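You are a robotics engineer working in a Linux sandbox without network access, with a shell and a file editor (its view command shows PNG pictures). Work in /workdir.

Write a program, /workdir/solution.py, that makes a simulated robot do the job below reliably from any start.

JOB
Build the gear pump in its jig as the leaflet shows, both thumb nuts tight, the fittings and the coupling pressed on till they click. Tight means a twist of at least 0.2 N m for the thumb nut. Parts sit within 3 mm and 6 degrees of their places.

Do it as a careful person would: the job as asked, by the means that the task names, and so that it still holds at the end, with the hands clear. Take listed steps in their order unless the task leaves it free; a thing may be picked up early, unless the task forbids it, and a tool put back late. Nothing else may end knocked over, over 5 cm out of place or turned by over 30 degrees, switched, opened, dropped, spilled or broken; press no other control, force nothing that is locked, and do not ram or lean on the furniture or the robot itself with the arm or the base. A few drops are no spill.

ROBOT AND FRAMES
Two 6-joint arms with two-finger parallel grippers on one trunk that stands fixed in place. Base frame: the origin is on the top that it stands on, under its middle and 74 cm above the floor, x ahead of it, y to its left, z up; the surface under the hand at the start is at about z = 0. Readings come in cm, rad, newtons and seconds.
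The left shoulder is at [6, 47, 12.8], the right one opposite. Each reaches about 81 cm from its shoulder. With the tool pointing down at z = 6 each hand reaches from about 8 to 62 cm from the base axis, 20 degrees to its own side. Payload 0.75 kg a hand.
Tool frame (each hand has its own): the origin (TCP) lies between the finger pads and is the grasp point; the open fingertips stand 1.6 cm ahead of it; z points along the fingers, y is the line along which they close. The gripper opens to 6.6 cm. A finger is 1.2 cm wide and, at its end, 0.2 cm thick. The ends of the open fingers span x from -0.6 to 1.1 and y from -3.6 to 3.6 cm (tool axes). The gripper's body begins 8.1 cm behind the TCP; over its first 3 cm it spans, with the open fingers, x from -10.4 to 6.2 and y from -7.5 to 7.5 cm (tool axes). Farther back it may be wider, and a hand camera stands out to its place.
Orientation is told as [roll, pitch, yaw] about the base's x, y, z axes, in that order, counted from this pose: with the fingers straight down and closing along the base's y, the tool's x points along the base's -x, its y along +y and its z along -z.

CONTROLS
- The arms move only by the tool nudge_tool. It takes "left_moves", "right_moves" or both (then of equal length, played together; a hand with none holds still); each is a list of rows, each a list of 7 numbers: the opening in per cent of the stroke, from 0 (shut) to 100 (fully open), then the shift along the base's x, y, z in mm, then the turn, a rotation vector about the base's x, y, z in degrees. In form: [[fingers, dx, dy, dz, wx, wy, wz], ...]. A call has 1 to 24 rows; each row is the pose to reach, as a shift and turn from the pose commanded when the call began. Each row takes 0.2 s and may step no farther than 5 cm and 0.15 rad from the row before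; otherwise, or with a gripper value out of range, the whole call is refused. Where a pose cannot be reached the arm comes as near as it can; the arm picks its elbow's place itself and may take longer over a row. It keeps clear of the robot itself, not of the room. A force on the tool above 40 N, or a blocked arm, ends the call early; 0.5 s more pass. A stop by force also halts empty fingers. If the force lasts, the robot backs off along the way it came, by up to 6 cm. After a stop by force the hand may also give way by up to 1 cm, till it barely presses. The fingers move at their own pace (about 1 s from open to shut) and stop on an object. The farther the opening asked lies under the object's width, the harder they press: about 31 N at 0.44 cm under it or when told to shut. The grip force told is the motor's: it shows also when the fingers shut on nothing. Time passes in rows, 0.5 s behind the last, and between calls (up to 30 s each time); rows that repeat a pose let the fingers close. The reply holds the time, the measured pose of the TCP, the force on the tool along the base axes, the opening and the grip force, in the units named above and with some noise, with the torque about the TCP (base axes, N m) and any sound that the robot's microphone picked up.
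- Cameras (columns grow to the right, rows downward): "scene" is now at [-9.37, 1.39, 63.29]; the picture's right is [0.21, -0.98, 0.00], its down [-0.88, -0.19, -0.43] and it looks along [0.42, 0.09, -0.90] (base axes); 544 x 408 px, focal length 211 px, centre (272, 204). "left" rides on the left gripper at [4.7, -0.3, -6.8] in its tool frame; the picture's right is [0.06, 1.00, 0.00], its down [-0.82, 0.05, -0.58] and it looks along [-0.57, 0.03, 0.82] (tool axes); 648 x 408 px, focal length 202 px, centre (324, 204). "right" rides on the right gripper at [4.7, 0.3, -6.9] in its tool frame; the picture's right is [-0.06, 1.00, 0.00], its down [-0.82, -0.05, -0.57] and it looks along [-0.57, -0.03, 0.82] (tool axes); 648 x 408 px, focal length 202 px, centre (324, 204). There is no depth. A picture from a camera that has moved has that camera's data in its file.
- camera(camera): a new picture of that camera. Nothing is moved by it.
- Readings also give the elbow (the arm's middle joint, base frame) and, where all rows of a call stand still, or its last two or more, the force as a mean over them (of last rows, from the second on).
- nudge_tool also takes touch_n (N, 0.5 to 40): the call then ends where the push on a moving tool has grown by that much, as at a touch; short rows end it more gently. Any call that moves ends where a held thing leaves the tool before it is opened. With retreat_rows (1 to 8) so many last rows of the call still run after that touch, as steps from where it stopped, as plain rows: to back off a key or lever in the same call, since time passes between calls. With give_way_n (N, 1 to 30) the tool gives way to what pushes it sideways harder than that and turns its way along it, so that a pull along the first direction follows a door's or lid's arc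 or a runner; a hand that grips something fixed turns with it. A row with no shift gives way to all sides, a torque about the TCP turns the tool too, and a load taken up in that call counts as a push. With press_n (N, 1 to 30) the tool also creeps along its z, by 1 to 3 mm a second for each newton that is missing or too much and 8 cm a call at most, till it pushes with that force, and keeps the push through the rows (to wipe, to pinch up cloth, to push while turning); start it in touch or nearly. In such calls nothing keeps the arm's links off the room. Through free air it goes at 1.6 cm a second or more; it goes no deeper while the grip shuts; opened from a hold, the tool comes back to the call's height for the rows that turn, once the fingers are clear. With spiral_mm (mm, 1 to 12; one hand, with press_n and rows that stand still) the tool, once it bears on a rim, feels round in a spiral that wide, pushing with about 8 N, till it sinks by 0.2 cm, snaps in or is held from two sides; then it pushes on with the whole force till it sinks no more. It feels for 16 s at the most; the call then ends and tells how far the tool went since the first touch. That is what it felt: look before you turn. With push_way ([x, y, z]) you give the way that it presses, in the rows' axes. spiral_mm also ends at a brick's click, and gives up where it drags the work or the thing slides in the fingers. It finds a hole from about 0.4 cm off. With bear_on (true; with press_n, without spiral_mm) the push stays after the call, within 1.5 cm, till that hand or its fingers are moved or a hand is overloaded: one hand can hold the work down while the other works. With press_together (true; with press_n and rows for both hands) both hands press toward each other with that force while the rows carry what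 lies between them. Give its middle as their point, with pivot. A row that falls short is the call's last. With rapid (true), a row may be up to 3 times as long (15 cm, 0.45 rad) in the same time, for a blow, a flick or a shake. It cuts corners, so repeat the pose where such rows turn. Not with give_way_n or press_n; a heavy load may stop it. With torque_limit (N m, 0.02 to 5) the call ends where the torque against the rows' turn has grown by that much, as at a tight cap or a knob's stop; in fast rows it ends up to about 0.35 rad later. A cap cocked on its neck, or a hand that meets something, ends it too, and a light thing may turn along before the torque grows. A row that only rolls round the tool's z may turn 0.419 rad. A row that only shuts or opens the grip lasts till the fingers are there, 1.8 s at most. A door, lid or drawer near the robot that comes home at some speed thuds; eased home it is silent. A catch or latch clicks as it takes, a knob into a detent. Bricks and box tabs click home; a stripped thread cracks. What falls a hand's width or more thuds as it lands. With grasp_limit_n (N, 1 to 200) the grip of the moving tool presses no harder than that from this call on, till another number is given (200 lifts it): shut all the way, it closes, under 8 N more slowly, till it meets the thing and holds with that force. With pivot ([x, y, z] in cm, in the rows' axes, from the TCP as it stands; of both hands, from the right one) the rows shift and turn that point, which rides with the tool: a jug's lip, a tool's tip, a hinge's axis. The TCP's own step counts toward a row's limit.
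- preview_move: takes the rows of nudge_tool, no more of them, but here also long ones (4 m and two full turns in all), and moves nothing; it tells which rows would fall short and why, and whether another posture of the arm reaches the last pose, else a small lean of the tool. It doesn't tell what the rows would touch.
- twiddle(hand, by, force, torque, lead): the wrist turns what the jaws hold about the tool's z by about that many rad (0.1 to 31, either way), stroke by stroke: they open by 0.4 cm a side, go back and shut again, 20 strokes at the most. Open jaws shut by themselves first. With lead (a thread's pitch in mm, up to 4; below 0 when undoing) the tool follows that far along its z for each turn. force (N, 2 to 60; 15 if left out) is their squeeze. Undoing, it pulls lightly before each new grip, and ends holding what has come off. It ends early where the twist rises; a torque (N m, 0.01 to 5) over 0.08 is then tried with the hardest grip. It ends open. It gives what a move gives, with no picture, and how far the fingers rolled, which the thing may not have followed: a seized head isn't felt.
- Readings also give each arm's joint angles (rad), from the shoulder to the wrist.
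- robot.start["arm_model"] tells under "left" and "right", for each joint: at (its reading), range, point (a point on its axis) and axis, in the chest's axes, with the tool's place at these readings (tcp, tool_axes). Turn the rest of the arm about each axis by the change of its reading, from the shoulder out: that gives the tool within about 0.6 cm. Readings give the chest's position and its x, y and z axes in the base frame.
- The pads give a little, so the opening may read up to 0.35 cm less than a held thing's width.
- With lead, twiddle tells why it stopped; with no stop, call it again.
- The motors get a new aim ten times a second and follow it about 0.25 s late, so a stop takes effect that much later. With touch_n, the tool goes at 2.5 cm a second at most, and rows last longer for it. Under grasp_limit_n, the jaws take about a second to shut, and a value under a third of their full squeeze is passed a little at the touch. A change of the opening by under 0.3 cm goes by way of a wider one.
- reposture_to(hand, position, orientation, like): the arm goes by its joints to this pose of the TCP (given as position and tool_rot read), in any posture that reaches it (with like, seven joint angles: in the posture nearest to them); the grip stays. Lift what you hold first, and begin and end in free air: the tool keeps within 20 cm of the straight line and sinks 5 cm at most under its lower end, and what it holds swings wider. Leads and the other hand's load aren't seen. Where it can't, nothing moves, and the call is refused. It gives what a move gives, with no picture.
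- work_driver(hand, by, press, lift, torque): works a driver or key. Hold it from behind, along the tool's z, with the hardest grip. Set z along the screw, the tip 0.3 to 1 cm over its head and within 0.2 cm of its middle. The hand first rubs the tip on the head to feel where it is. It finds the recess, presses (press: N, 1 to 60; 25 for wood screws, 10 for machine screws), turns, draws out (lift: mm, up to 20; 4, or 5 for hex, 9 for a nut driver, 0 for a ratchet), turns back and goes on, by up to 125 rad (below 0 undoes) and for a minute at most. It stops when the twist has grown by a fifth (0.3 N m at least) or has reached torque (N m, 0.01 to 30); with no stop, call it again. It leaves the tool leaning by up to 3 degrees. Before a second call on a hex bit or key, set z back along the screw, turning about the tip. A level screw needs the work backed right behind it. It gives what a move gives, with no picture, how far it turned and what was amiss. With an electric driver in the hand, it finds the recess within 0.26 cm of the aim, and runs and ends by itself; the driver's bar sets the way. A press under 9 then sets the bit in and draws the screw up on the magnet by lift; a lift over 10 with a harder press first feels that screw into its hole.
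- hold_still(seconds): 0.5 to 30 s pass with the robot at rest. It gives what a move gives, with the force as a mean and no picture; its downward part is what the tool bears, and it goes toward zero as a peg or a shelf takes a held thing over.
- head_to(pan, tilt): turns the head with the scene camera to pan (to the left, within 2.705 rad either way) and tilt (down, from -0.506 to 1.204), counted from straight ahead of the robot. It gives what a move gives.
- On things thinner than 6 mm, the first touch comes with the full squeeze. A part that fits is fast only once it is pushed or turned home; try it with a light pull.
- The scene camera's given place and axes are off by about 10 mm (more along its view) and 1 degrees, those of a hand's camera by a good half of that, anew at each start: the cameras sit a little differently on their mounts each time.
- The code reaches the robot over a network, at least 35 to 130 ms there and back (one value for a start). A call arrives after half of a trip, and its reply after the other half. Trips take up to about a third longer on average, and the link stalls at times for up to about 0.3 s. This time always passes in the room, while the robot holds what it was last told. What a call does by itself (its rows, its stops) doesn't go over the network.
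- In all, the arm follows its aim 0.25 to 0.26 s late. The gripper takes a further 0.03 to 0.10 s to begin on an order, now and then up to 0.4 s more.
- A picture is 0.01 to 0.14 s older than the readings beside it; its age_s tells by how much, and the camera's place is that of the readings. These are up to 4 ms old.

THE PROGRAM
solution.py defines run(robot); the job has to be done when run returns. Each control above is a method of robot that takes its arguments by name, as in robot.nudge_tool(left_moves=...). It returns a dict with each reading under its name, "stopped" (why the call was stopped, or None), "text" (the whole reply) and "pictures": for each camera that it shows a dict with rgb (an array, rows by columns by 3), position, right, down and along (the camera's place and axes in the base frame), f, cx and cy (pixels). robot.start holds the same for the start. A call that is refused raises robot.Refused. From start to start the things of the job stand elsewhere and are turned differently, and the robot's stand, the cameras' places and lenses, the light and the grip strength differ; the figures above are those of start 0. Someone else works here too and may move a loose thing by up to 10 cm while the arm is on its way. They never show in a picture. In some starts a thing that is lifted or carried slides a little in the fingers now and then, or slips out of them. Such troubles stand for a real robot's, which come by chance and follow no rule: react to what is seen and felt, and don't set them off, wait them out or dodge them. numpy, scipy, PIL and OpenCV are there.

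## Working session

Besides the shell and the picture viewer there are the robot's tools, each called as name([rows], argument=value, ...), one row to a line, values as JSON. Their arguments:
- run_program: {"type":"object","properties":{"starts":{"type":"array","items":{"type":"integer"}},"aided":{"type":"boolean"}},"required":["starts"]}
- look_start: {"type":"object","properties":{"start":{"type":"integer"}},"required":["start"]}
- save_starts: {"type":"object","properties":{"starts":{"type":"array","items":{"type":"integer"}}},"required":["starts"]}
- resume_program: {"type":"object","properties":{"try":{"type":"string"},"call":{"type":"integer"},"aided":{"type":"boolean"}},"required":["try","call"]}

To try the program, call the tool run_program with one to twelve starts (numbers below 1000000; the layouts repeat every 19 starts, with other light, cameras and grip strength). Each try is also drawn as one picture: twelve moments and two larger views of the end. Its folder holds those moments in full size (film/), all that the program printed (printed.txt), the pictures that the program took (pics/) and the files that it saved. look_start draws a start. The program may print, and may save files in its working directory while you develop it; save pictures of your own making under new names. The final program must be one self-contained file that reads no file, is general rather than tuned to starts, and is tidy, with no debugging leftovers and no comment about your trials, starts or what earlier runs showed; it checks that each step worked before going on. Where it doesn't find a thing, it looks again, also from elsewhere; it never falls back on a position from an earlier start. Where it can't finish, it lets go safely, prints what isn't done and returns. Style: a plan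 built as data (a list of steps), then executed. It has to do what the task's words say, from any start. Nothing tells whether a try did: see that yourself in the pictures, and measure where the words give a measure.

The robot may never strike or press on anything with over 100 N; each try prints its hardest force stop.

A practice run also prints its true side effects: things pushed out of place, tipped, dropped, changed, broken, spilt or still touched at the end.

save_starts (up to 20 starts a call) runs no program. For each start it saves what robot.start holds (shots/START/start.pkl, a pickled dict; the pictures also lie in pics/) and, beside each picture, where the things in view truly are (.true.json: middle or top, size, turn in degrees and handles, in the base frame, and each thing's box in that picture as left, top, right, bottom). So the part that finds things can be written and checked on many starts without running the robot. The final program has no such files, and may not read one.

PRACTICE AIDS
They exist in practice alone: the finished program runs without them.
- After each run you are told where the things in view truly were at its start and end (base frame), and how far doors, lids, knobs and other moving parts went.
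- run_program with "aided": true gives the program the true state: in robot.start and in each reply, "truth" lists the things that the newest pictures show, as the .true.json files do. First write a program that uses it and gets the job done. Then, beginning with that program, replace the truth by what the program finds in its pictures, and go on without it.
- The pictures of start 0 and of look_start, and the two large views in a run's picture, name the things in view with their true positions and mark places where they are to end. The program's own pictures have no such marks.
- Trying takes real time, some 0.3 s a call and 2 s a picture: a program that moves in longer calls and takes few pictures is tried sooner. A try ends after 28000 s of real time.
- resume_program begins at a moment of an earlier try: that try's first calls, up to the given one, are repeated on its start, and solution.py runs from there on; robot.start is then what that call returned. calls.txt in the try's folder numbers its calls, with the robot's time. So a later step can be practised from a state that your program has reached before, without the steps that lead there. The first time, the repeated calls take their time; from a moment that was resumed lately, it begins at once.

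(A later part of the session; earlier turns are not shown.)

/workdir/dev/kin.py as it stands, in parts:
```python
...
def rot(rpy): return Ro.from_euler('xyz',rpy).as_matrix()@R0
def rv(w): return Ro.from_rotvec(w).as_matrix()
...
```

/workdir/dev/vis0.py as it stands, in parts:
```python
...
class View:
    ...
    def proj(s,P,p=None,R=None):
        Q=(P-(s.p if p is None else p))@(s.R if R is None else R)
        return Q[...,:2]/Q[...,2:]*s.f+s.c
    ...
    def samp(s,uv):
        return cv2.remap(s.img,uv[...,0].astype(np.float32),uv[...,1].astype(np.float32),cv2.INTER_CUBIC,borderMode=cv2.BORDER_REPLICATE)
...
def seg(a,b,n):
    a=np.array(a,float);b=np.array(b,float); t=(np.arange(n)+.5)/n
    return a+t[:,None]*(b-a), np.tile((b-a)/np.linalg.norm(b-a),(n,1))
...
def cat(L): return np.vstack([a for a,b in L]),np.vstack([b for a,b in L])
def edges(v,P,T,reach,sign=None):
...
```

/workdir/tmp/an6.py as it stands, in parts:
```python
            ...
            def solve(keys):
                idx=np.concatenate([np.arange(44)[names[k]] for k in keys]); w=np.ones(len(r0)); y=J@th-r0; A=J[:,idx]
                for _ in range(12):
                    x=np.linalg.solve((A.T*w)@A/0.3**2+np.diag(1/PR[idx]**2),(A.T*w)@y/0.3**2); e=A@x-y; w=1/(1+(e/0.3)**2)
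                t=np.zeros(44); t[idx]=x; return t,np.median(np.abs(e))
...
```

View /workdir/tmp/a.png

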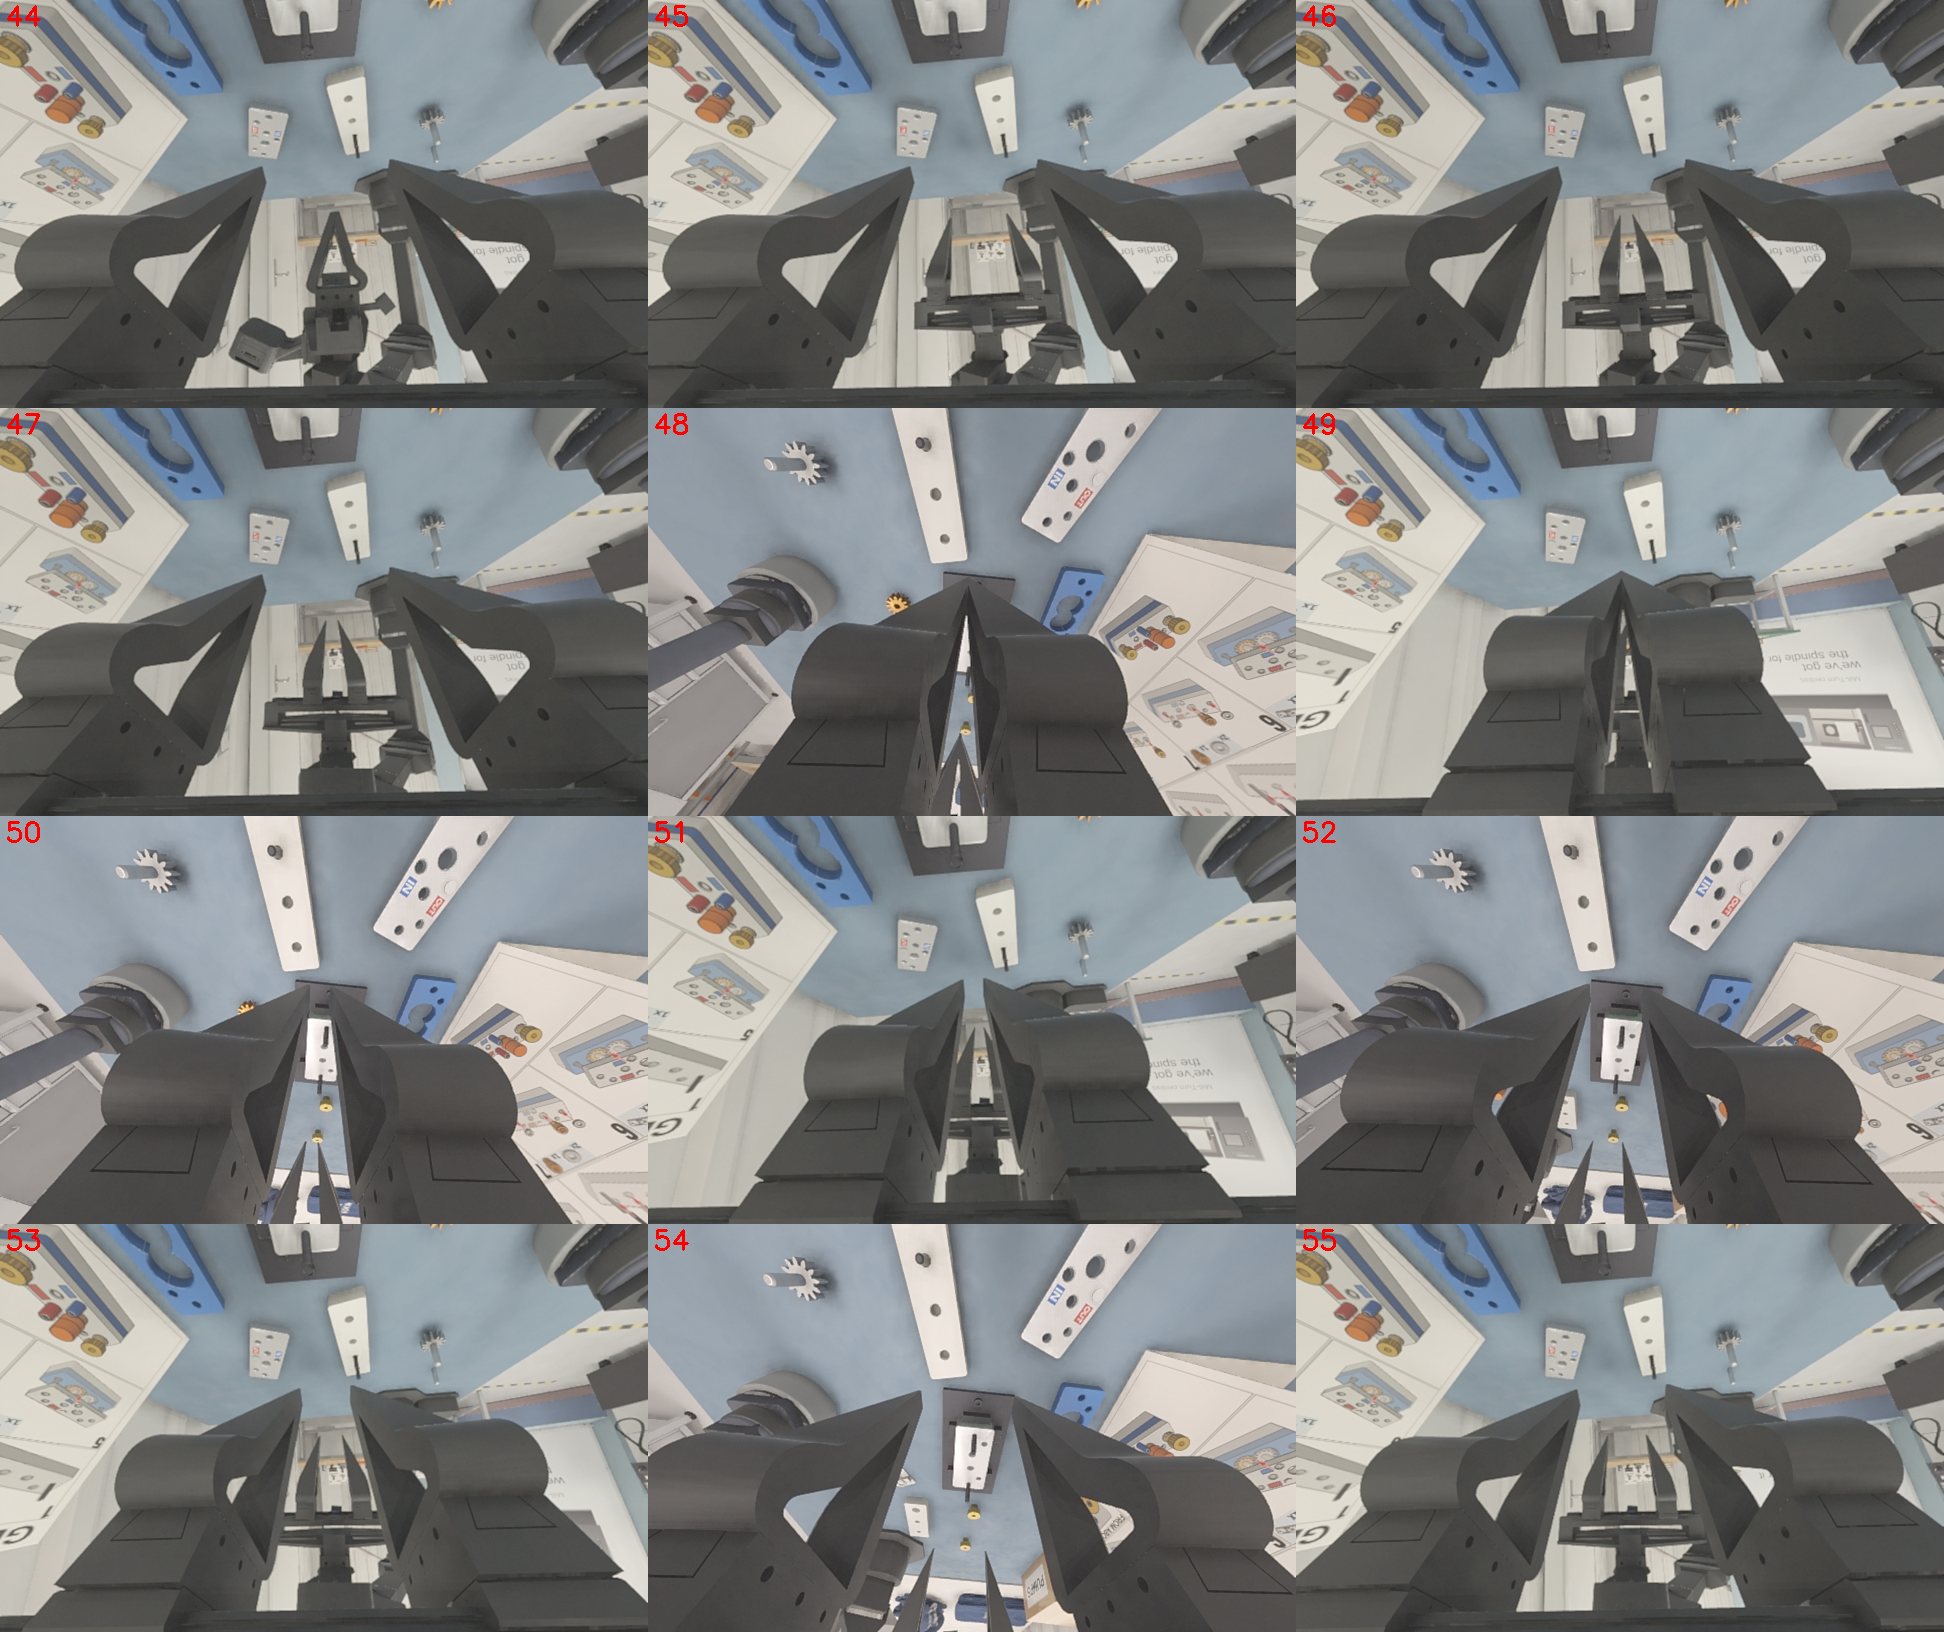

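```bash
cd /workdir; python - <<'E'
import pickle,numpy as np,cv2
L=pickle.load(open('runs/007_start5/log.pkl','rb'))
def crop(i,b,s):
    r=L[i];im=np.asarray(r['pictures'][r['cam']]['rgb'])[:,:,::-1]
    im=(255*(im/255.)**0.55).astype(np.uint8)
    im=cv2.resize(im[b[1]:b[3],b[0]:b[2]],None,fx=s,fy=s,interpolation=cv2.INTER_CUBIC)
    for x in range((b[0]+19)//20*20,b[2],20): cv2.putText(im,str(x),(int((x-b[0]+.5)*s),12),0,0.4,(0,0,255),1); cv2.line(im,(int((x-b[0]+.5)*s),0),(int((x-b[0]+.5)*s),8),(0,0,255))
    for y in range((b[1]+19)//20*20,b[3],20): cv2.putText(im,str(y),(8,int((y-b[1]+.5)*s)),0,0.4,(0,0,255),1); cv2.line(im,(0,int((y-b[1]+.5)*s)),(8,int((y-b[1]+.5)*s)),(0,0,255))
    return im
a=crop(56,(100,140,560,380),4)
b=np.hstack([crop(44,(220,200,450,390),4),crop(45,(220,200,450,390),4)])
cv2.imwrite('tmp/a.png',np.vstack([a,b]))
st,_=pickle.load(open('runs/007_start5/poses.pkl','rb'))
print(st['arm_model']['left']); print(st['arm_model']['right'])
r=pickle.load(open('runs/007_start1/rec.pkl','rb')); print(type(r),len(r), r[0] if not isinstance(r,dict) else r.keys())
E
cat runs/007_start5/solution.py; cat tmp/an6.py
```

```text
{'at': [0.89186, 0.22916, 0.0, 1.17373, -0.00157, 1.74812, 0.89151], 'range': [[-3.05433, 3.05433], [-1.81514, 1.22173], [0.0, 0.0], [0.03491, 3.10669], [-3.05433, 3.05433], [-1.8326, 2.19911], [-3.05433, 3.05433]], 'point': [[6.0, 47.0, -4.8], [6.0, 47.0, 0.0], [6.0, 47.0, 0.0], [13.92, 37.18, 27.87], [26.31, 21.84, 31.21], [32.5, 14.17, 32.88], [32.45, 14.25, 22.4]], 'axis': [[0.0, 0.0, -1.0], [0.7782, 0.628, 0.0], [0.0, 0.0, 0.0], [0.7782, 0.628, 0.0], [-0.6192, 0.7673, -0.167], [0.778, 0.6282, 0.0016], [0.0047, -0.0084, 1.0]], 'slides': [False, False, False, False, False, False, False], 'tcp': [32.41, 14.33, 12.9], 'tool_axes':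 [[-1.0, -0.0007, 0.0039], [-0.0007, 1.0, 0.0084], [-0.0039, 0.0084, -1.0]]}
{'at': [0.91979, 0.37088, 0.0, 1.07442, 0.00105, 1.70955, 0.91752], 'range': [[-3.05433, 3.05433], [-1.81514, 1.22173], [0.0, 0.0], [0.03491, 3.10669], [-3.05433, 3.05433], [-1.8326, 2.19911], [-3.05433, 3.05433]], 'point': [[6.0, -47.0, -4.8], [6.0, -47.0, 0.0], [6.0, -47.0, 0.0], [15.95, -33.93, 25.8], [27.98, -18.15, 28.31], [33.99, -10.26, 29.56], [33.9, -10.36, 19.09]], 'axis': [[0.0, 0.0, 1.0], [-0.7954, 0.606, 0.0], [0.0, 0.0, 0.0], [-0.7954, 0.606, 0.0], [0.6013, 0.7892, 0.1252], [-0.7955, 0.6059, 0.0011], [-0.0089, -0.0099, -0.9999]], 'slides': [False, False, False, False, False, False, False], 'tcp': [33.82, -10.46, 9.59], 'tool_axes': [[-1.0, -0.0015, 0.0081], [-0.0016, 1.0, -0.0099], [-0.0081, -0.0099, -0.9999]]}
<class 'tuple'> 2 {'stopped': None, 'text': 't: 0.0\nleft_position: [29.67, 29.59, 32.5]\nleft_tool_rot: [0.004, 0.005, 0.0]\nleft_wrist_force: [0.0, -0.6, 0.1]\nleft_ft_torque: [0.01, 0.01, 0.0]\nleft_gripper_width: 6.6\nleft_finger_force: 0.1\nleft_joint angles: [0.635, -0.166, 0.0, 1.428, 0.0, 1.887, 0.634]\nleft_elbow: [6.82, 46.39, 43.43]\nright_position: [28.98, -0.42, 22.33]\nright_tool_rot: [-0.011, 0.005, 0.004]\nright_wrist_force: [0.1, 0.5, -0.6]\nright_ft_torque: [-0.03, 0.02, -0.01]\nright_gripper_width: 6.64\nright_finger_force: 0.0\nright_joint angles: [1.112, 0.719, 0.0, 0.483, 0.002, 1.953, 1.108]\nright_elbow: [16.82, -25.43, 31.41]\nchest position: [0.0, -0.01, 12.79]\nchest axes: [[1.0, 0.0, 0.0], [0.0, 1.0, 0.0], [0.0, 0.0, 1.0]]\nhead pan, tilt: [-0.037, 1.166]', 't': 0.0, 'left_position': [29.67, 29.59, 32.5], 'left_tool_rot': [0.004, 0.005, 0.0], 'left_wrist_force': [0.0, -0.6, 0.1], 'left_ft_torque': [0.01, 0.01, 0.0], 'left_gripper_width': 6.6, 'left_finger_force':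 0.1, 'left_joint angles': [0.635, -0.166, 0.0, 1.428, 0.0, 1.887, 0.634], 'left_elbow': [6.82, 46.39, 43.43], 'right_position': [28.98, -0.42, 22.33], 'right_tool_rot': [-0.011, 0.005, 0.004], 'right_wrist_force': [0.1, 0.5, -0.6], 'right_ft_torque': [-0.03, 0.02, -0.01], 'right_gripper_width': 6.64, 'right_finger_force': 0.0, 'right_joint angles': [1.112, 0.719, 0.0, 0.483, 0.002, 1.953, 1.108], 'right_elbow': [16.82, -25.43, 31.41], 'chest position': [0.0, -0.01, 12.79], 'chest axes': [[1.0, 0.0, 0.0], [0.0, 1.0, 0.0], [0.0, 0.0, 1.0]], 'head pan, tilt': [-0.037, 1.166], 'truth': [{'name': 'dowel', 'centre': [21.8, 31.3, 2.3], 'size': [0.8, 0.8, 3.6], 'yaw': -79.0, 'tilt': 0, 'foot_top_z': [0.5, 4.1]}, {'name': 'dowel', 'centre': [22.6, 27.3, 2.3], 'size': [0.8, 0.8, 3.6], 'yaw': -79.0, 'tilt': 0, 'foot_top_z': [0.5, 4.1]}, {'name': 'drive gear', 'centre': [24.5, 41.2, 3.1], 'size': [3.5, 3.5, 6.2], 'yaw': 176.0, 'tilt': 0, 'foot_top_z': [0.0, 6.2]}, {'name': 'idler gear', 'centre': [44.5, 33.7, 0.7], 'size': [3.5, 3.5, 1.4], 'yaw': 118.0, 'tilt': 0, 'foot_top_z': [0.0, 1.4]}, {'name': 'gear housing', 'centre': [3.5, 16.1, 0.8], 'size': [13.4, 5.4, 1.5], 'yaw': -135.0, 'tilt': 0, 'foot_top_z': [0.0, 1.5]}, {'name': 'pump cover', 'centre': [38.4, 19.7, 0.6], 'size': [13.4, 5.4, 1.2], 'yaw': -92.0, 'tilt': 0, 'foot_top_z': [0.0, 1.2]}, {'name': 'flanged bush', 'centre': [30.9, 16.3, 1.0], 'size': [2.2, 2.2, 2.0], 'yaw': -149.0, 'tilt': 0, 'foot_top_z': [0.0, 2.0]}, {'name': 'small washer', 'centre': [20.4, 0.6, 1.4], 'size': [2.0, 2.0, 0.3], 'yaw': -84.0, 'tilt': 0, 'foot_top_z': [1.2, 1.5]}, {'name': 'small washer', 'centre': [20.9, -4.6, 1.4], 'size': [2.0, 2.0, 0.3], 'yaw': -84.0, 'tilt': 0, 'foot_top_z': [1.2, 1.5]}, {'name': 'inlet fitting', 'centre': [17.5, 10.9,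 1.6], 'size': [1.3, 1.3, 3.1], 'yaw': -36.0, 'tilt': 0, 'foot_top_z': [0.0, 3.1]}, {'name': 'thumb nut', 'centre': [42.7, -18.7, 1.2], 'size': [2.7, 2.7, 2.4], 'yaw': -67.0, 'tilt': 0, 'foot_top_z': [0.0, 2.4]}, {'name': 'thumb nut', 'centre': [28.6, -32.9, 1.2], 'size': [2.7, 2.7, 2.4], 'yaw': -136.0, 'tilt': 0, 'foot_top_z': [0.0, 2.4]}, {'name': 'drive coupling', 'centre': [17.8, -37.6, 1.5], 'size': [2.5, 2.5, 3.0], 'yaw': -44.0, 'tilt': 0, 'foot_top_z': [0.0, 3.0]}, {'name': 'pump base', 'centre': [31.5, -1.0, 3.8], 'size': [13.4, 5.4, 5.9], 'yaw': -90.0, 'tilt': 0, 'foot_top_z': [0.8, 6.7]}, {'name': 'ribbed rest', 'centre': [20.7, -2.0, 0.6], 'size': [9.0, 3.6, 1.2], 'yaw': -84.0, 'tilt': 0, 'foot_top_z': [0.0, 1.2]}, {'name': 'shaft block', 'centre': [23.0, 24.8, 0.9], 'size': [17.6, 4.6, 1.8], 'yaw': -79.0, 'tilt': 0, 'foot_top_z': [0.0, 1.8]}], 'pictures': {'scene': {'position': array([-9.57, -0.24, 63.03]), 'right': array([-0.0367, -0.9993,  0.    ]), 'down': array([-0.9186,  0.0337, -0.3937]), 'along': array([ 0.3935, -0.0145, -0.9192]), 'f': 216.0, 'cx': 272.0, 'cy': 204.0, 'age_s': 0.024, 'rgb': array([[[ 62,  66,  67],
        [ 47,  50,  51],
        [ 65,  68,  69],
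        ...,
        [154, 158, 156],
        [151, 155, 154],
        [159, 162, 162]],

       [[ 25,  27,  29],
        [ 21,  23,  24],
        [ 53,  55,  56],
        ...,
        [153, 157, 156],
        [159, 163, 161],
        [167, 171, 170]],

       [[ 29,  30,  32],
        [ 29,  31,  32],
        [ 47,  48,  50],
        ...,
        [159, 162, 161],
        [167, 171, 169],
        [167, 171, 169]],

       ...,

       [[168, 172, 175],
        [168, 173, 175],
        [167, 172, 175],
        ...,
        [184, 189, 191],
        [183, 188, 191],
        [183, 189, 191]],

       [[169, 174, 176],
        [168, 173, 175],
        [169, 174, 176],
        ...,
        [185, 190, 192],
        [184, 189, 192],
        [182, 189, 190]],

       [[168, 173, 176],
        [168, 173, 176],
        [168, 173, 175],
        ...,
        [185, 190, 192],
        [183, 189, 191],
        [183, 190, 191]]], shape=(408, 544, 3), dtype=uint8)}, 'right': {'position': array([24.33, -0.03, 29.16]), 'right': array([ 0.0583,  0.9982, -0.0132]), 'down': array([ 0.82  , -0.0403,  0.5709]), 'along': array([ 0.5694, -0.0442, -0.8209]), 'f': 202.2, 'cx': 324.0, 'cy': 204.0, 'age_s': 0.049, 'rgb': array([[[104, 123, 140],
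        [102, 121, 140],
        [101, 121, 140],
        ...,
        [ 56,  59,  64],
        [ 40,  43,  48],
        [ 35,  37,  43]],

       [[102, 120, 138],
        [100, 119, 136],
        [ 98, 118, 136],
        ...,
        [ 36,  39,  45],
        [ 38,  40,  46],
        [ 40,  43,  49]],

       [[102, 120, 139],
        [101, 120, 138],
        [100, 119, 137],
        ...,
        [ 44,  46,  53],
        [ 57,  60,  67],
        [ 65,  69,  75]],

       ...,

       [[ 32,  34,  35],
        [ 32,  35,  36],
        [ 32,  35,  37],
        ...,
        [ 36,  38,  38],
        [ 36,  38,  38],
        [ 36,  38,  37]],

       [[ 32,  33,  35],
        [ 32,  34,  36],
        [ 33,  36,  38],
        ...,
        [ 36,  37,  38],
        [ 36,  37,  37],
        [ 35,  37,  37]],

       [[ 32,  34,  35],
        [ 33,  35,  36],
        [ 37,  39,  41],
        ...,
        [ 36,  36,  38],
        [ 35,  35,  36],
        [ 35,  37,  37]]], shape=(408, 648, 3), dtype=uint8)}, 'left': {'position': array([25.02, 29.22, 39.34]), 'right': array([-0.0582,  0.9983,  0.0023]), 'down': array([0.8194, 0.0464, 0.5712]), 'along': array([ 0.5702,  0.0352, -0.8207]), 'f': 202.2, 'cx': 324.0, 'cy': 204.0, 'age_s': 0.029, 'rgb': array([[[133, 152, 171],
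        [131, 151, 170],
        [131, 151, 170],
        ...,
        [217, 215, 215],
        [218, 217, 217],
        [219, 217, 217]],

       [[131, 152, 170],
        [128, 149, 167],
        [127, 147, 165],
        ...,
        [221, 219, 219],
        [219, 217, 217],
        [221, 218, 218]],

       [[126, 147, 166],
        [122, 143, 161],
        [121, 141, 159],
        ...,
        [220, 217, 218],
        [220, 218, 218],
        [220, 218, 218]],

       ...,

       [[ 38,  39,  39],
        [ 39,  39,  39],
        [ 39,  39,  40],
        ...,
        [ 52,  52,  52],
        [ 51,  51,  52],
        [ 51,  51,  52]],

       [[ 39,  39,  39],
        [ 40,  40,  39],
        [ 41,  41,  41],
        ...,
        [ 52,  52,  51],
        [ 51,  51,  51],
        [ 52,  52,  51]],

       [[ 40,  38,  38],
        [ 40,  40,  39],
        [ 40,  40,  38],
        ...,
        [ 52,  52,  51],
        [ 53,  53,  52],
        [ 52,  52,  51]]], shape=(408, 648, 3), dtype=uint8)}}, 'arm_model': {'left': {'at': [0.63478, -0.16546, 0.0, 1.42803, 0.0, 1.88635, 0.6339], 'range': [[-3.05433, 3.05433], [-1.81514, 1.22173], [0.0, 0.0], [0.03491, 3.10669], [-3.05433, 3.05433], [-1.8326, 2.19911], [-3.05433, 3.05433]], 'point': [[6.0, 47.0, -4.8], [6.0, 47.0, 0.0], [6.0, 47.0, 0.0], [6.75, 46.45, 30.57], [22.1, 35.15, 36.64], [29.77, 29.5, 39.68], [29.71, 29.54, 29.2]], 'axis': [[0.0, 0.0, -1.0], [0.593, 0.8052, 0.0], [0.0, 0.0, 0.0], [0.593, 0.8052, 0.0], [-0.7673, 0.565, -0.3034], [0.593, 0.8052, 0.0], [0.0059, -0.0043, 1.0]], 'slides': [False, False, False, False, False, False, False], 'tcp': [29.66, 29.58, 19.7], 'tool_axes': [[-1.0, 0.0001, 0.0051], [0.0001, 1.0, 0.0043], [-0.0051, 0.0043, -1.0]]}, 'right': {'at': [1.11195, 0.71855, 0.0, 0.48276, 0.00122, 1.95337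, 1.10881], 'range': [[-3.05433, 3.05433], [-1.81514, 1.22173], [0.0, 0.0], [0.03491, 3.10669], [-3.05433, 3.05433], [-1.8326, 2.19911], [-3.05433, 3.05433]], 'point': [[6.0, -47.0, -4.8], [6.0, -47.0, 0.0], [6.0, -47.0, 0.0], [16.73, -25.28, 18.67], [24.99, -8.55, 25.89], [29.12, -0.19, 29.5], [29.05, -0.31, 19.03]], 'axis': [[0.0, 0.0, 1.0], [-0.8966, 0.4429, 0.0], [0.0, 0.0, 0.0], [-0.8966, 0.4429, 0.0], [0.413, 0.8361, 0.3611], [-0.8968, 0.4425, 0.0011], [-0.0068, -0.0112, -0.9999]], 'slides': [False, False, False, False, False, False, False], 'tcp': [28.99, -0.42, 9.53], 'tool_axes': [[-1.0, -0.0028, 0.006], [-0.0029, 0.9999, -0.0112], [-0.006, -0.0112, -0.9999]]}}}
import sys; sys.path.insert(0,'/workdir/dev')
from ex import *
from kin import Kin,J6
def run(robot):
    x=X(robot)
    K={h:Kin(robot.start,h) for h in('left','right')}
    base=np.array([t for t in robot.start['truth'] if t['name']=='pump base'][0]['centre'])
    rng=np.random.default_rng(1)
    x.go('left',[22,38,22]); x.go('right',[22,-38,22],rot([0,0,0]))
    for h,s in (('right',-1),('left',1)):
        n=0; yaw0=0
        while n<22:
            p=np.array([rng.uniform(10,39),s*rng.uniform(-4,34),rng.uniform(11,20)])
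            d=base-p; dist=np.hypot(*d[:2])
            if dist>27 or np.hypot(*p[:2])<17: continue
            yaw=np.arctan2(d[1],d[0])+rng.uniform(-0.3,0.3) if dist>6 else rng.uniform(-2,2)
            if yaw*s>1.5: yaw-=s*2*np.pi
            if abs(yaw)>3.6: continue
            R=Ro.from_rotvec(np.r_[rng.normal(size=2)*0.2,0]).as_matrix()@rot([0,0,yaw])
            w=p-20*R[:,2]-[6,s*47,12.8]
            if np.linalg.norm(w)>58: continue
            q=K[h].ik(p,R,[0.8,0.2,1.4,0,1.5,0.8+yaw*s])
            if abs(q[5])>2.8 or abs(q[4])>2.0 or abs(q[3])>1: continue
            if abs(yaw-yaw0)>2.5: x.go(h,(x.cmd[h][0]+p)/2,rot([0,0,(yaw+yaw0)/2]))
            x.go(h,p,R,v=4); yaw0=yaw; r=x.pic(h,'view'); r['q']=x.last[h+'_joint angles']; n+=1
        x.go(h,[22,s*25,22],rot([0,0,yaw0/2])); x.go(h,[22,s*38,22],rot([0,0,0]))
    x.go('left',[26,12,18],rot([0,0,0]))
    x.go('right',[26,-6,22],rot([0,0,1.57])); x.go('right',[26,-3,20],rot([0,-0.7,1.57]))
    for yaw,g in ((0,100),(1.57,100),(1.57,20),(-1.57,20)):
        if yaw<0: x.go('left',[26,12,18],rot([0,0,0]))
        x.go('left',[26,12,18],rot([0,0,yaw]),g=g); robot.hold_still(seconds=1.5)
        r=x.pic('right','finger'); r['read']=robot.hold_still(seconds=0.5)
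    for g in (0,15,40,70,100):
        x.go('left',[26,12,18],g=g); x.go('right',[26,-3,20],g=g); a=robot.hold_still(seconds=1.5)
        for h in('left','right'): x.pic(h,'grip')['read']=a
    pickle.dump((robot.start,None),open('rec.pkl','wb')); x.save()
import sys,pickle; sys.path.insert(0,'dev')
from vis0 import *
from kin import Kin,J6
np.set_printoptions(precision=2,suppress=True,linewidth=250)
GAM=float(sys.argv[1])
def model(g):
    zt,jx,jy,rh,yh,rd,xd,yd,hx,hy=g
    A=rect(hx,hy,zt,step=(11,30)); J=rect(jx,jy,0.8,step=(15,35))
    H=[circle([0,s*yh,zt],rh,16) for s in(1,-1)]+[circle([xd,s*yd,zt],rd,14) for s in(1,-1)]
    P,T=cat(A+J+H); return P,T,np.r_[np.ones(82),-np.ones(160)]
g0=np.array([3.09,5,11,0.58,1.52,0.477,1.6,3.9,2.7,6.7])
names=dict(j=slice(0,6),m=slice(6,12),b=slice(12,18),sag=slice(18,22),gain=slice(22,28),f=slice(28,29),c=slice(29,31),k=slice(31,32),bias=slice(32,35),g=slice(35,44))
PR=np.r_[[.05]*6,[.5]*3,[.02]*3,[1]*3,[.02]*3,[.05]*4,[.03]*6,.02,2,2,.02,[.5]*3,[.1]*9]
for run in sys.argv[2:]:
    L=[r for r in pickle.load(open(run+'/log.pkl','rb')) if r['tag']=='view']; st,out=pickle.load(open(run+'/poses.pkl','rb'))
    B=np.array([t for t in st['truth'] if t['name']=='pump base'][0]['centre']); B[2]=0
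    for h in('right','left'):
        K=Kin(st,h); D=[]
        for o in out:
            if o[0]!=h: continue
            r=[r for r in L if np.allclose(r['pictures'][r['cam']]['position'],o[4])][0]; v=View(r['pictures'][h]); v.p,v.R=o[6],o[7]
            v.img=cv2.GaussianBlur((255*(v.rgb/255.)**GAM).astype(np.float32),(0,0),0.7)
            P,T,sg=model(g0); P=P+B; uv=v.proj(P); t=v.proj(P+T*0.01)-uv; n=np.c_[-t[:,1],t[:,0]]
            inw=np.c_[-T[:,1],T[:,0],0*T[:,0]]; k=np.sign(((v.proj(P+inw*0.01)-uv)*n).sum(1))*sg
            u,n,ok,b=edges(v,P,T,2,k); front=((v.p-P)*inw).sum(1)<0; ok[82:182]&=~front[82:182]
            D.append((o,v,u,n*k[:,None],ok,K.fk(o[1],True)[2][2]/50,K.fk(o[1])))
        def res(th):
            R=[]; P=model(g0+np.r_[th[35:44],0])[0]+B; bias=np.r_[[th[32]]*82,[th[33]]*100,[th[34]]*60]
            for o,v,u,n,ok,gz,(p0,R0_) in D:
                dq=th[:6]+th[22:28]*o[1]; dq[1:5]+=th[18:22]*gz[1:5]
                p,Rt=K.fk(o[1]+dq); Rb=rv(th[15:18]); p=K.pt[1]+Rb@(p-K.pt[1])+th[12:15]; Rt=Rb@Rt
                pc=p+Rt@(R0_.T@(o[4]-p0)+th[6:9]); Rc=Rt@rv(th[9:12])@R0_.T@o[5]
                Q=(P-pc)@Rc; x=Q[:,:2]/Q[:,2:]; x=x*(1+th[31]*(x**2).sum(1,keepdims=True))
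                R.append((((x*v.f*(1+th[28])+v.c+th[29:31]-u)*n).sum(1)+bias)[ok])
            return np.concatenate(R)
        th=np.zeros(44)
        for it in range(3):
            r0=res(th); J=np.array([(res(th+np.eye(44)[i]*1e-5)-r0)/1e-5 for i in range(44)]).T
            def solve(keys):
                idx=np.concatenate([np.arange(44)[names[k]] for k in keys]); w=np.ones(len(r0)); y=J@th-r0; A=J[:,idx]
                for _ in range(12):
                    x=np.linalg.solve((A.T*w)@A/0.3**2+np.diag(1/PR[idx]**2),(A.T*w)@y/0.3**2); e=A@x-y; w=1/(1+(e/0.3)**2)
                t=np.zeros(44); t[idx]=x; return t,np.median(np.abs(e))
            if it<2: th,_=solve(['j','m','b','bias'])
        line=[]
        for ks in ([],['bias'],['bias','b'],['bias','b','g'],['bias','b','g','f'],['bias','b','g','f','c','k'],['bias','b','g','f','sag'],['bias','b','g','f','gain']):
            t,e=solve(['j','m']+ks); line.append(e)
        t,e=solve(['j','m','b','g','bias','f','c','k','sag'])
        print(run[-7:],h[0],np.round(line,3).tolist(),'f',t[28]*100,'c',t[29:31],'k',np.round(t[31],4),'bias',t[32:35],'\n     g',np.round(g0[:9]+t[35:44],3).tolist(),'m',t[6:9]*10,'b',t[12:15]*10,t[15:18]*1000,'sag',t[18:22]*1000)
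```

View /workdir/tmp/a.png

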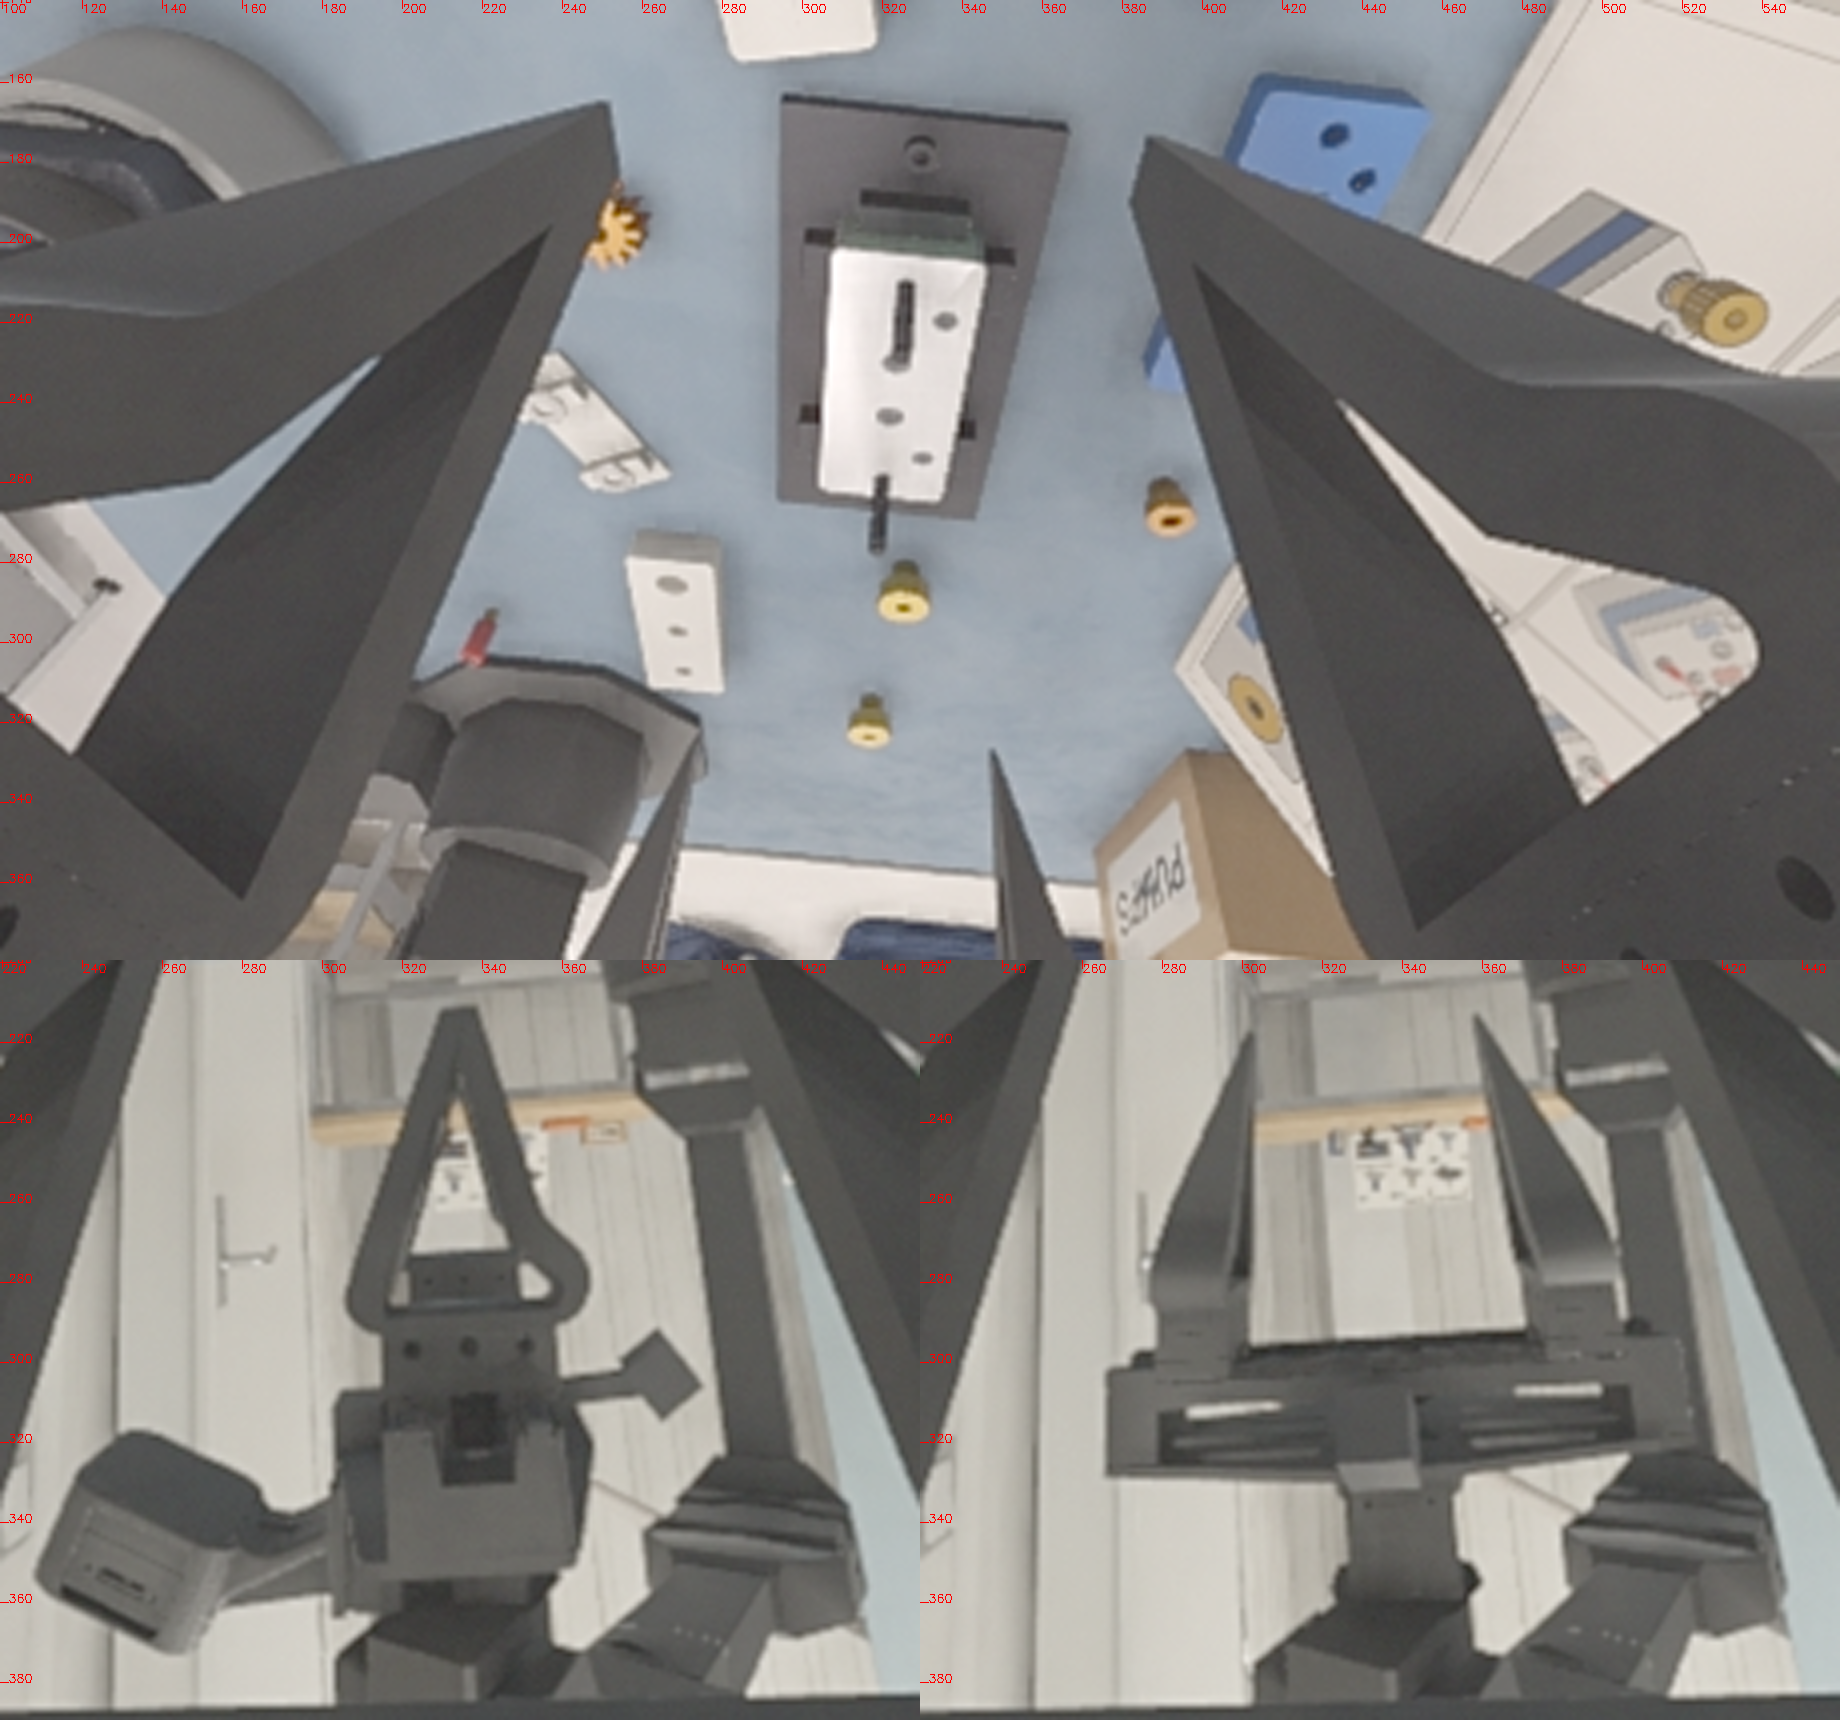

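```bash
mkdir -p /workdir/tmp && cd /workdir && cat > tmp/fing.py <<'E'
import sys,pickle,json,glob; sys.path.insert(0,'dev')
from vis0 import *
from scipy.optimize import least_squares
np.set_printoptions(precision=3,suppress=True,linewidth=200)
def nominal(st,h):
    p=st['pictures'][h]; R=rot(st[h+'_tool_rot']); v=View(p)
    return R.T@(v.p-np.array(st[h+'_position'])), R.T@v.R
sets=[]
for s in range(19):
    st=pickle.load(open(f'shots/{s}/start.pkl','rb'))
    for h in('left','right'): sets.append((f'{s}{h[0]}',nominal(st,h),[(View(st['pictures'][h]),6.6)]))
print([ (np.round(np.mean([s[1][0] for s in sets[i::2]],0),3),np.round(np.std([s[1][0] for s in sets[i::2]],0),3)) for i in(0,1)])
print(np.mean([s[1][1] for s in sets[::2]],0),np.mean([s[1][1] for s in sets[1::2]],0))
for s in (5,13):
    L=pickle.load(open(f'runs/007_start{s}/log.pkl','rb'))
    for h in('left','right'):
        k=[x for x in sets if x[0]==f'{s}{h[0]}'][0]
        for r in L:
            if r['tag']=='grip' and r['cam']==h and r['read'][h+'_gripper_width']>2: k[2].append((View(r['pictures'][h]),r['read'][h+'_gripper_width']))
# geometry: T1(3) T2(3) A far (x,y at z=-2) C far (x,y at z=-2), bias
g=np.array([0.55,0.05,1.6,-0.1,0.0,1.6, 1.6,1.1, -1.2,0.1, 0.0])
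def pts(g,w,N=(24,4,24)):
    out=[]
    for sgn in(1,-1):
        m=np.array([1,sgn,1]); o=np.array([0,sgn*w/2,0])
        T1=g[:3]*m+o;T2=g[3:6]*m+o;A=np.r_[g[6:8],-2]*m+o;C=np.r_[g[8:10],-2]*m+o
        for (a,b,n,t0,t1) in((A,T1,N[0],0.1,0.92),(T1,T2,N[1],0.25,0.8),(T2,C,N[2],0.06,1)):
            P,T=seg(a+(b-a)*t0,a+(b-a)*t1,n); out.append((P,T*sgn))
    return cat(out)
def cam(nom,m): return nom[0]+m[:3], rv(m[3:])@nom[1]
M=np.zeros((len(sets),6))
def score(v,w,nom,m,g):
    P,T=pts(g,w); p,R=cam(nom,m); uv=v.proj(P,p,R); t=v.proj(P+T*.01,p,R)-uv; t/=np.linalg.norm(t,axis=1)[:,None]; n=np.c_[-t[:,1],t[:,0]]
    S=np.log(v.samp(uv[:,None]+n[:,None]*np.array([-2.5,2.5])[None,:,None]).sum(2)+30)
    return np.clip(S[:,0]-S[:,1],-0.5,0.5).mean()
rng=np.random.default_rng(0)
for i,(nm,nom,vs) in enumerate(sets):
    v,w=vs[0]; best=(-9,None)
    C=rng.normal(size=(500,6))*[.35,.35,.35,.008,.008,.008]
    for it in range(4):
        sc=[score(v,w,nom,m,g) for m in C]; o=np.argsort(sc)[::-1][:8]; best=C[o[0]]; b=sc[o[0]]
        C=np.vstack([C[o],np.repeat(C[o],15,0)+rng.normal(size=(120,6))*np.array([.1,.1,.15,.005,.005,.005])/(1+it)])
    M[i]=best
PR=np.array([.35,.35,.35,.008,.008,.008])
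for reach in (8,6,4,3,2,1.5,1.5):
    D=[]
    for i,(nm,nom,vs) in enumerate(sets):
        for v,w in vs:
            v.p,v.R=cam(nom,M[i]); P,T=pts(g,w); u,n,ok,b=edges(v,P,T,reach,-np.ones(len(P))); D.append((i,v,w,u,n,ok&(b>12)))
    def res(d,g,m):
        i,v,w,u,n,ok=d; p,R=cam(sets[i][1],m); return (((v.proj(pts(g,w)[0],p,R)-u)*n).sum(1)+g[10])[ok]
    A=[];y=[]
    for d in D:
        i=d[0]; r0=res(d,g,M[i]); a=np.zeros((len(r0),11+M.size))
        for j in range(11): a[:,j]=(res(d,g+np.eye(11)[j]*1e-5,M[i])-r0)/1e-5
        for j in range(6): a[:,11+6*i+j]=(res(d,g,M[i]+np.eye(6)[j]*1e-5)-r0)/1e-5
        A.append(a);y.append(-r0)
    A=np.vstack(A);y=np.concatenate(y);w=np.ones(len(y))
    pr=np.r_[[1]*10,0.01,np.tile(PR,len(sets))]; x0=np.r_[np.zeros(10),g[10],M.ravel()]
    for _ in range(10):
        x=np.linalg.solve((A.T*w)@A/.3**2+np.diag(1/pr**2),(A.T*w)@y/.3**2-x0/pr**2); e=A@x-y; w=1/(1+(e/(reach/5))**2)
    g=g+x[:11]; M+=x[11:].reshape(-1,6); print(reach,np.median(np.abs(e)),g)
print(M.mean(0),M.std(0)); print(M[::2].mean(0),M[1::2].mean(0))
for i,s in enumerate(sets):
    if len(s[2])>1: print(s[0],M[i])
for d in D:
    r=res(d,g,M[d[0]])
    if np.median(np.abs(r))>0.2 or len(sets[d[0]][2])>1: print(sets[d[0]][0],d[2],np.median(np.abs(r)),len(r))
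pickle.dump((g,M),open('tmp/fing.pkl','wb'))
E
time python tmp/fing.py; python tmp/an6.py 1 runs/007_start5 runs/007_start13 | cut -c1-260
```

```text
[(array([ 4.701, -0.285, -6.81 ]), array([0.049, 0.059, 0.017])), (array([ 4.689,  0.282, -6.78 ]), array([0.13 , 0.034, 0.135]))]
[[ 0.06  -0.817 -0.574]
 [ 0.998  0.049  0.034]
 [-0.    -0.575  0.818]] [[-0.06  -0.817 -0.574]
 [ 0.998 -0.049 -0.034]
 [-0.    -0.575  0.818]]
8 1.4301852119982001 [ 0.88  -0.188  1.37   0.112 -0.093  1.609  2.184  0.642 -0.625  0.011  0.   ]
6 1.0215516928151556 [ 0.73   0.03   1.649 -0.221 -0.     1.81   2.206  0.219 -0.354 -0.05   0.   ]
4 0.622221268886809 [ 0.458  0.198  2.193 -0.589  0.099  2.245  2.222  0.182 -0.087 -0.099  0.001]
3 0.3459066987936182 [ 0.052  0.357  3.07  -0.945  0.19   2.5    2.21   0.19   0.377 -0.27   0.002]
2 0.27689103844186147 [-0.149  0.468  3.459 -0.932  0.229  2.405  2.191  0.203  0.529 -0.322  0.001]
1.5 0.2136398003772183 [-0.298  0.579  3.727 -0.979  0.264  2.453  2.122  0.212  0.62  -0.377  0.001]
1.5 0.21661666919622385 [-0.351  0.608  3.844 -0.901  0.24   2.175  2.106  0.218  0.64  -0.366  0.001]
[-0.    -0.015  0.001 -0.003  0.     0.006] [0.646 0.497 0.709 0.013 0.02  0.016]
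[-0.017 -0.099 -0.013 -0.003  0.     0.005] [ 0.017  0.07   0.014 -0.003 -0.     0.007]
5l [ 0.322 -0.492  1.307 -0.055  0.01   0.062]
5r [-0.233 -0.4    0.05   0.002  0.019 -0.008]
13l [-0.741 -0.347 -0.52  -0.012 -0.052  0.006]
13r [ 1.718  0.364 -0.112  0.007  0.002  0.005]
1l 6.6 0.465105321112061 20
1r 6.6 0.31419521242041415 49
3l 6.6 0.36949207833610453 7
3r 6.6 0.5603584715921389 2
4l 6.6 0.592013326003259 37
5l 6.6 0.19941882363940894 40
5l 2.59 0.11585876477020064 35
5l 4.6 0.8955030252143799 28
5l 6.6 0.2765109407350647 20
5r 6.6 0.0378790030823294 26
5r 2.6 0.2107042468879481 36
5r 4.56 0.6657065725697036 27
5r 6.61 0.06282500238681833 23
6r 6.6 0.4719779318102607 21
7l 6.6 0.45923308266381 21
7r 6.6 0.81868355814005 31
8r 6.6 0.2800187898544383 7
10l 6.6 0.2552730213687304 43
10r 6.6 1.0785912238834823 6
11r 6.6 0.2018262098855425 59
12l 6.6 0.5834941005949564 18
13l 6.6 0.7604721296403101 22
13l 2.62 0.42677458503365995 27
13l 4.63 0.5605095828757874 29
13l 6.62 1.2446508290577964 45
13r 6.6 1.0164695967612856 18
13r 2.6 0.2910764651488153 72
13r 4.61 1.1683960870973094 13
13r 6.63 0.9708012893517617 17
14r 6.6 0.24494876793103443 22
15r 6.6 0.4107654235704289 26
16r 6.6 0.21592176062227622 55
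17r 6.6 0.5614959892821101 31
18l 6.6 0.31908636362397197 33
18r 6.6 0.22369167789892128 36
_start5 r [0.337, 0.279, 0.179, 0.177, 0.17, 0.166, 0.167, 0.16] f 1.535598136891072 c [-0.54  0.97] k -0.0017 bias [-0.39 -0.58 -0.16] 
     g [2.982, 5.054, 11.059, 0.567, 1.52, 0.467, 1.597, 3.906, 2.694] m [ 10.37  -0.84 -20.23] b [ 1.08 -2.89  0.31] [ -2.23 -17.4   -0.93] sag [ 1.66 -3.68  4.96 14.43]
_start5 l [0.293, 0.237, 0.197, 0.193, 0.191, 0.178, 0.182, 0.165] f -0.22756204917009953 c [ 1.92 -0.53] k -0.0007 bias [-0.3  -0.12 -0.24] 
     g [3.06, 5.017, 11.033, 0.575, 1.526, 0.471, 1.609, 3.908, 2.696] m [ 6.25  1.79 -3.82] b [ 0.02 -0.38  4.81] [19.11 15.65  1.44] sag [-11.65  25.17 -19.97 -45.9 ]
start13 r [0.361, 0.333, 0.291, 0.286, 0.291, 0.299, 0.268, 0.226] f -1.6085468797050237 c [-0.22 -2.43] k 0.0038 bias [-0.27 -0.14 -0.17] 
     g [3.036, 5.012, 11.034, 0.581, 1.518, 0.482, 1.588, 3.899, 2.692] m [-8.12  1.07 17.04] b [ 1.25 -4.37  4.29] [ 14.34 -12.09  -1.6 ] sag [ -2.75  -0.56 -62.35 -57.13]
start13 l [0.331, 0.316, 0.285, 0.274, 0.271, 0.269, 0.261, 0.226] f -0.034743823162917326 c [0.82 0.46] k -0.0018 bias [-0.06 -0.18 -0.38] 
     g [3.09, 5.036, 11.043, 0.612, 1.519, 0.508, 1.601, 3.898, 2.714] m [  1.25  -2.69 -12.41] b [ 1.84  1.04 -4.32] [-7.36 -6.45  1.13] sag [-7.91 12.38 12.45 10.71]
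real	0m44.371s
user	0m42.781s
sys	0m1.055s
```

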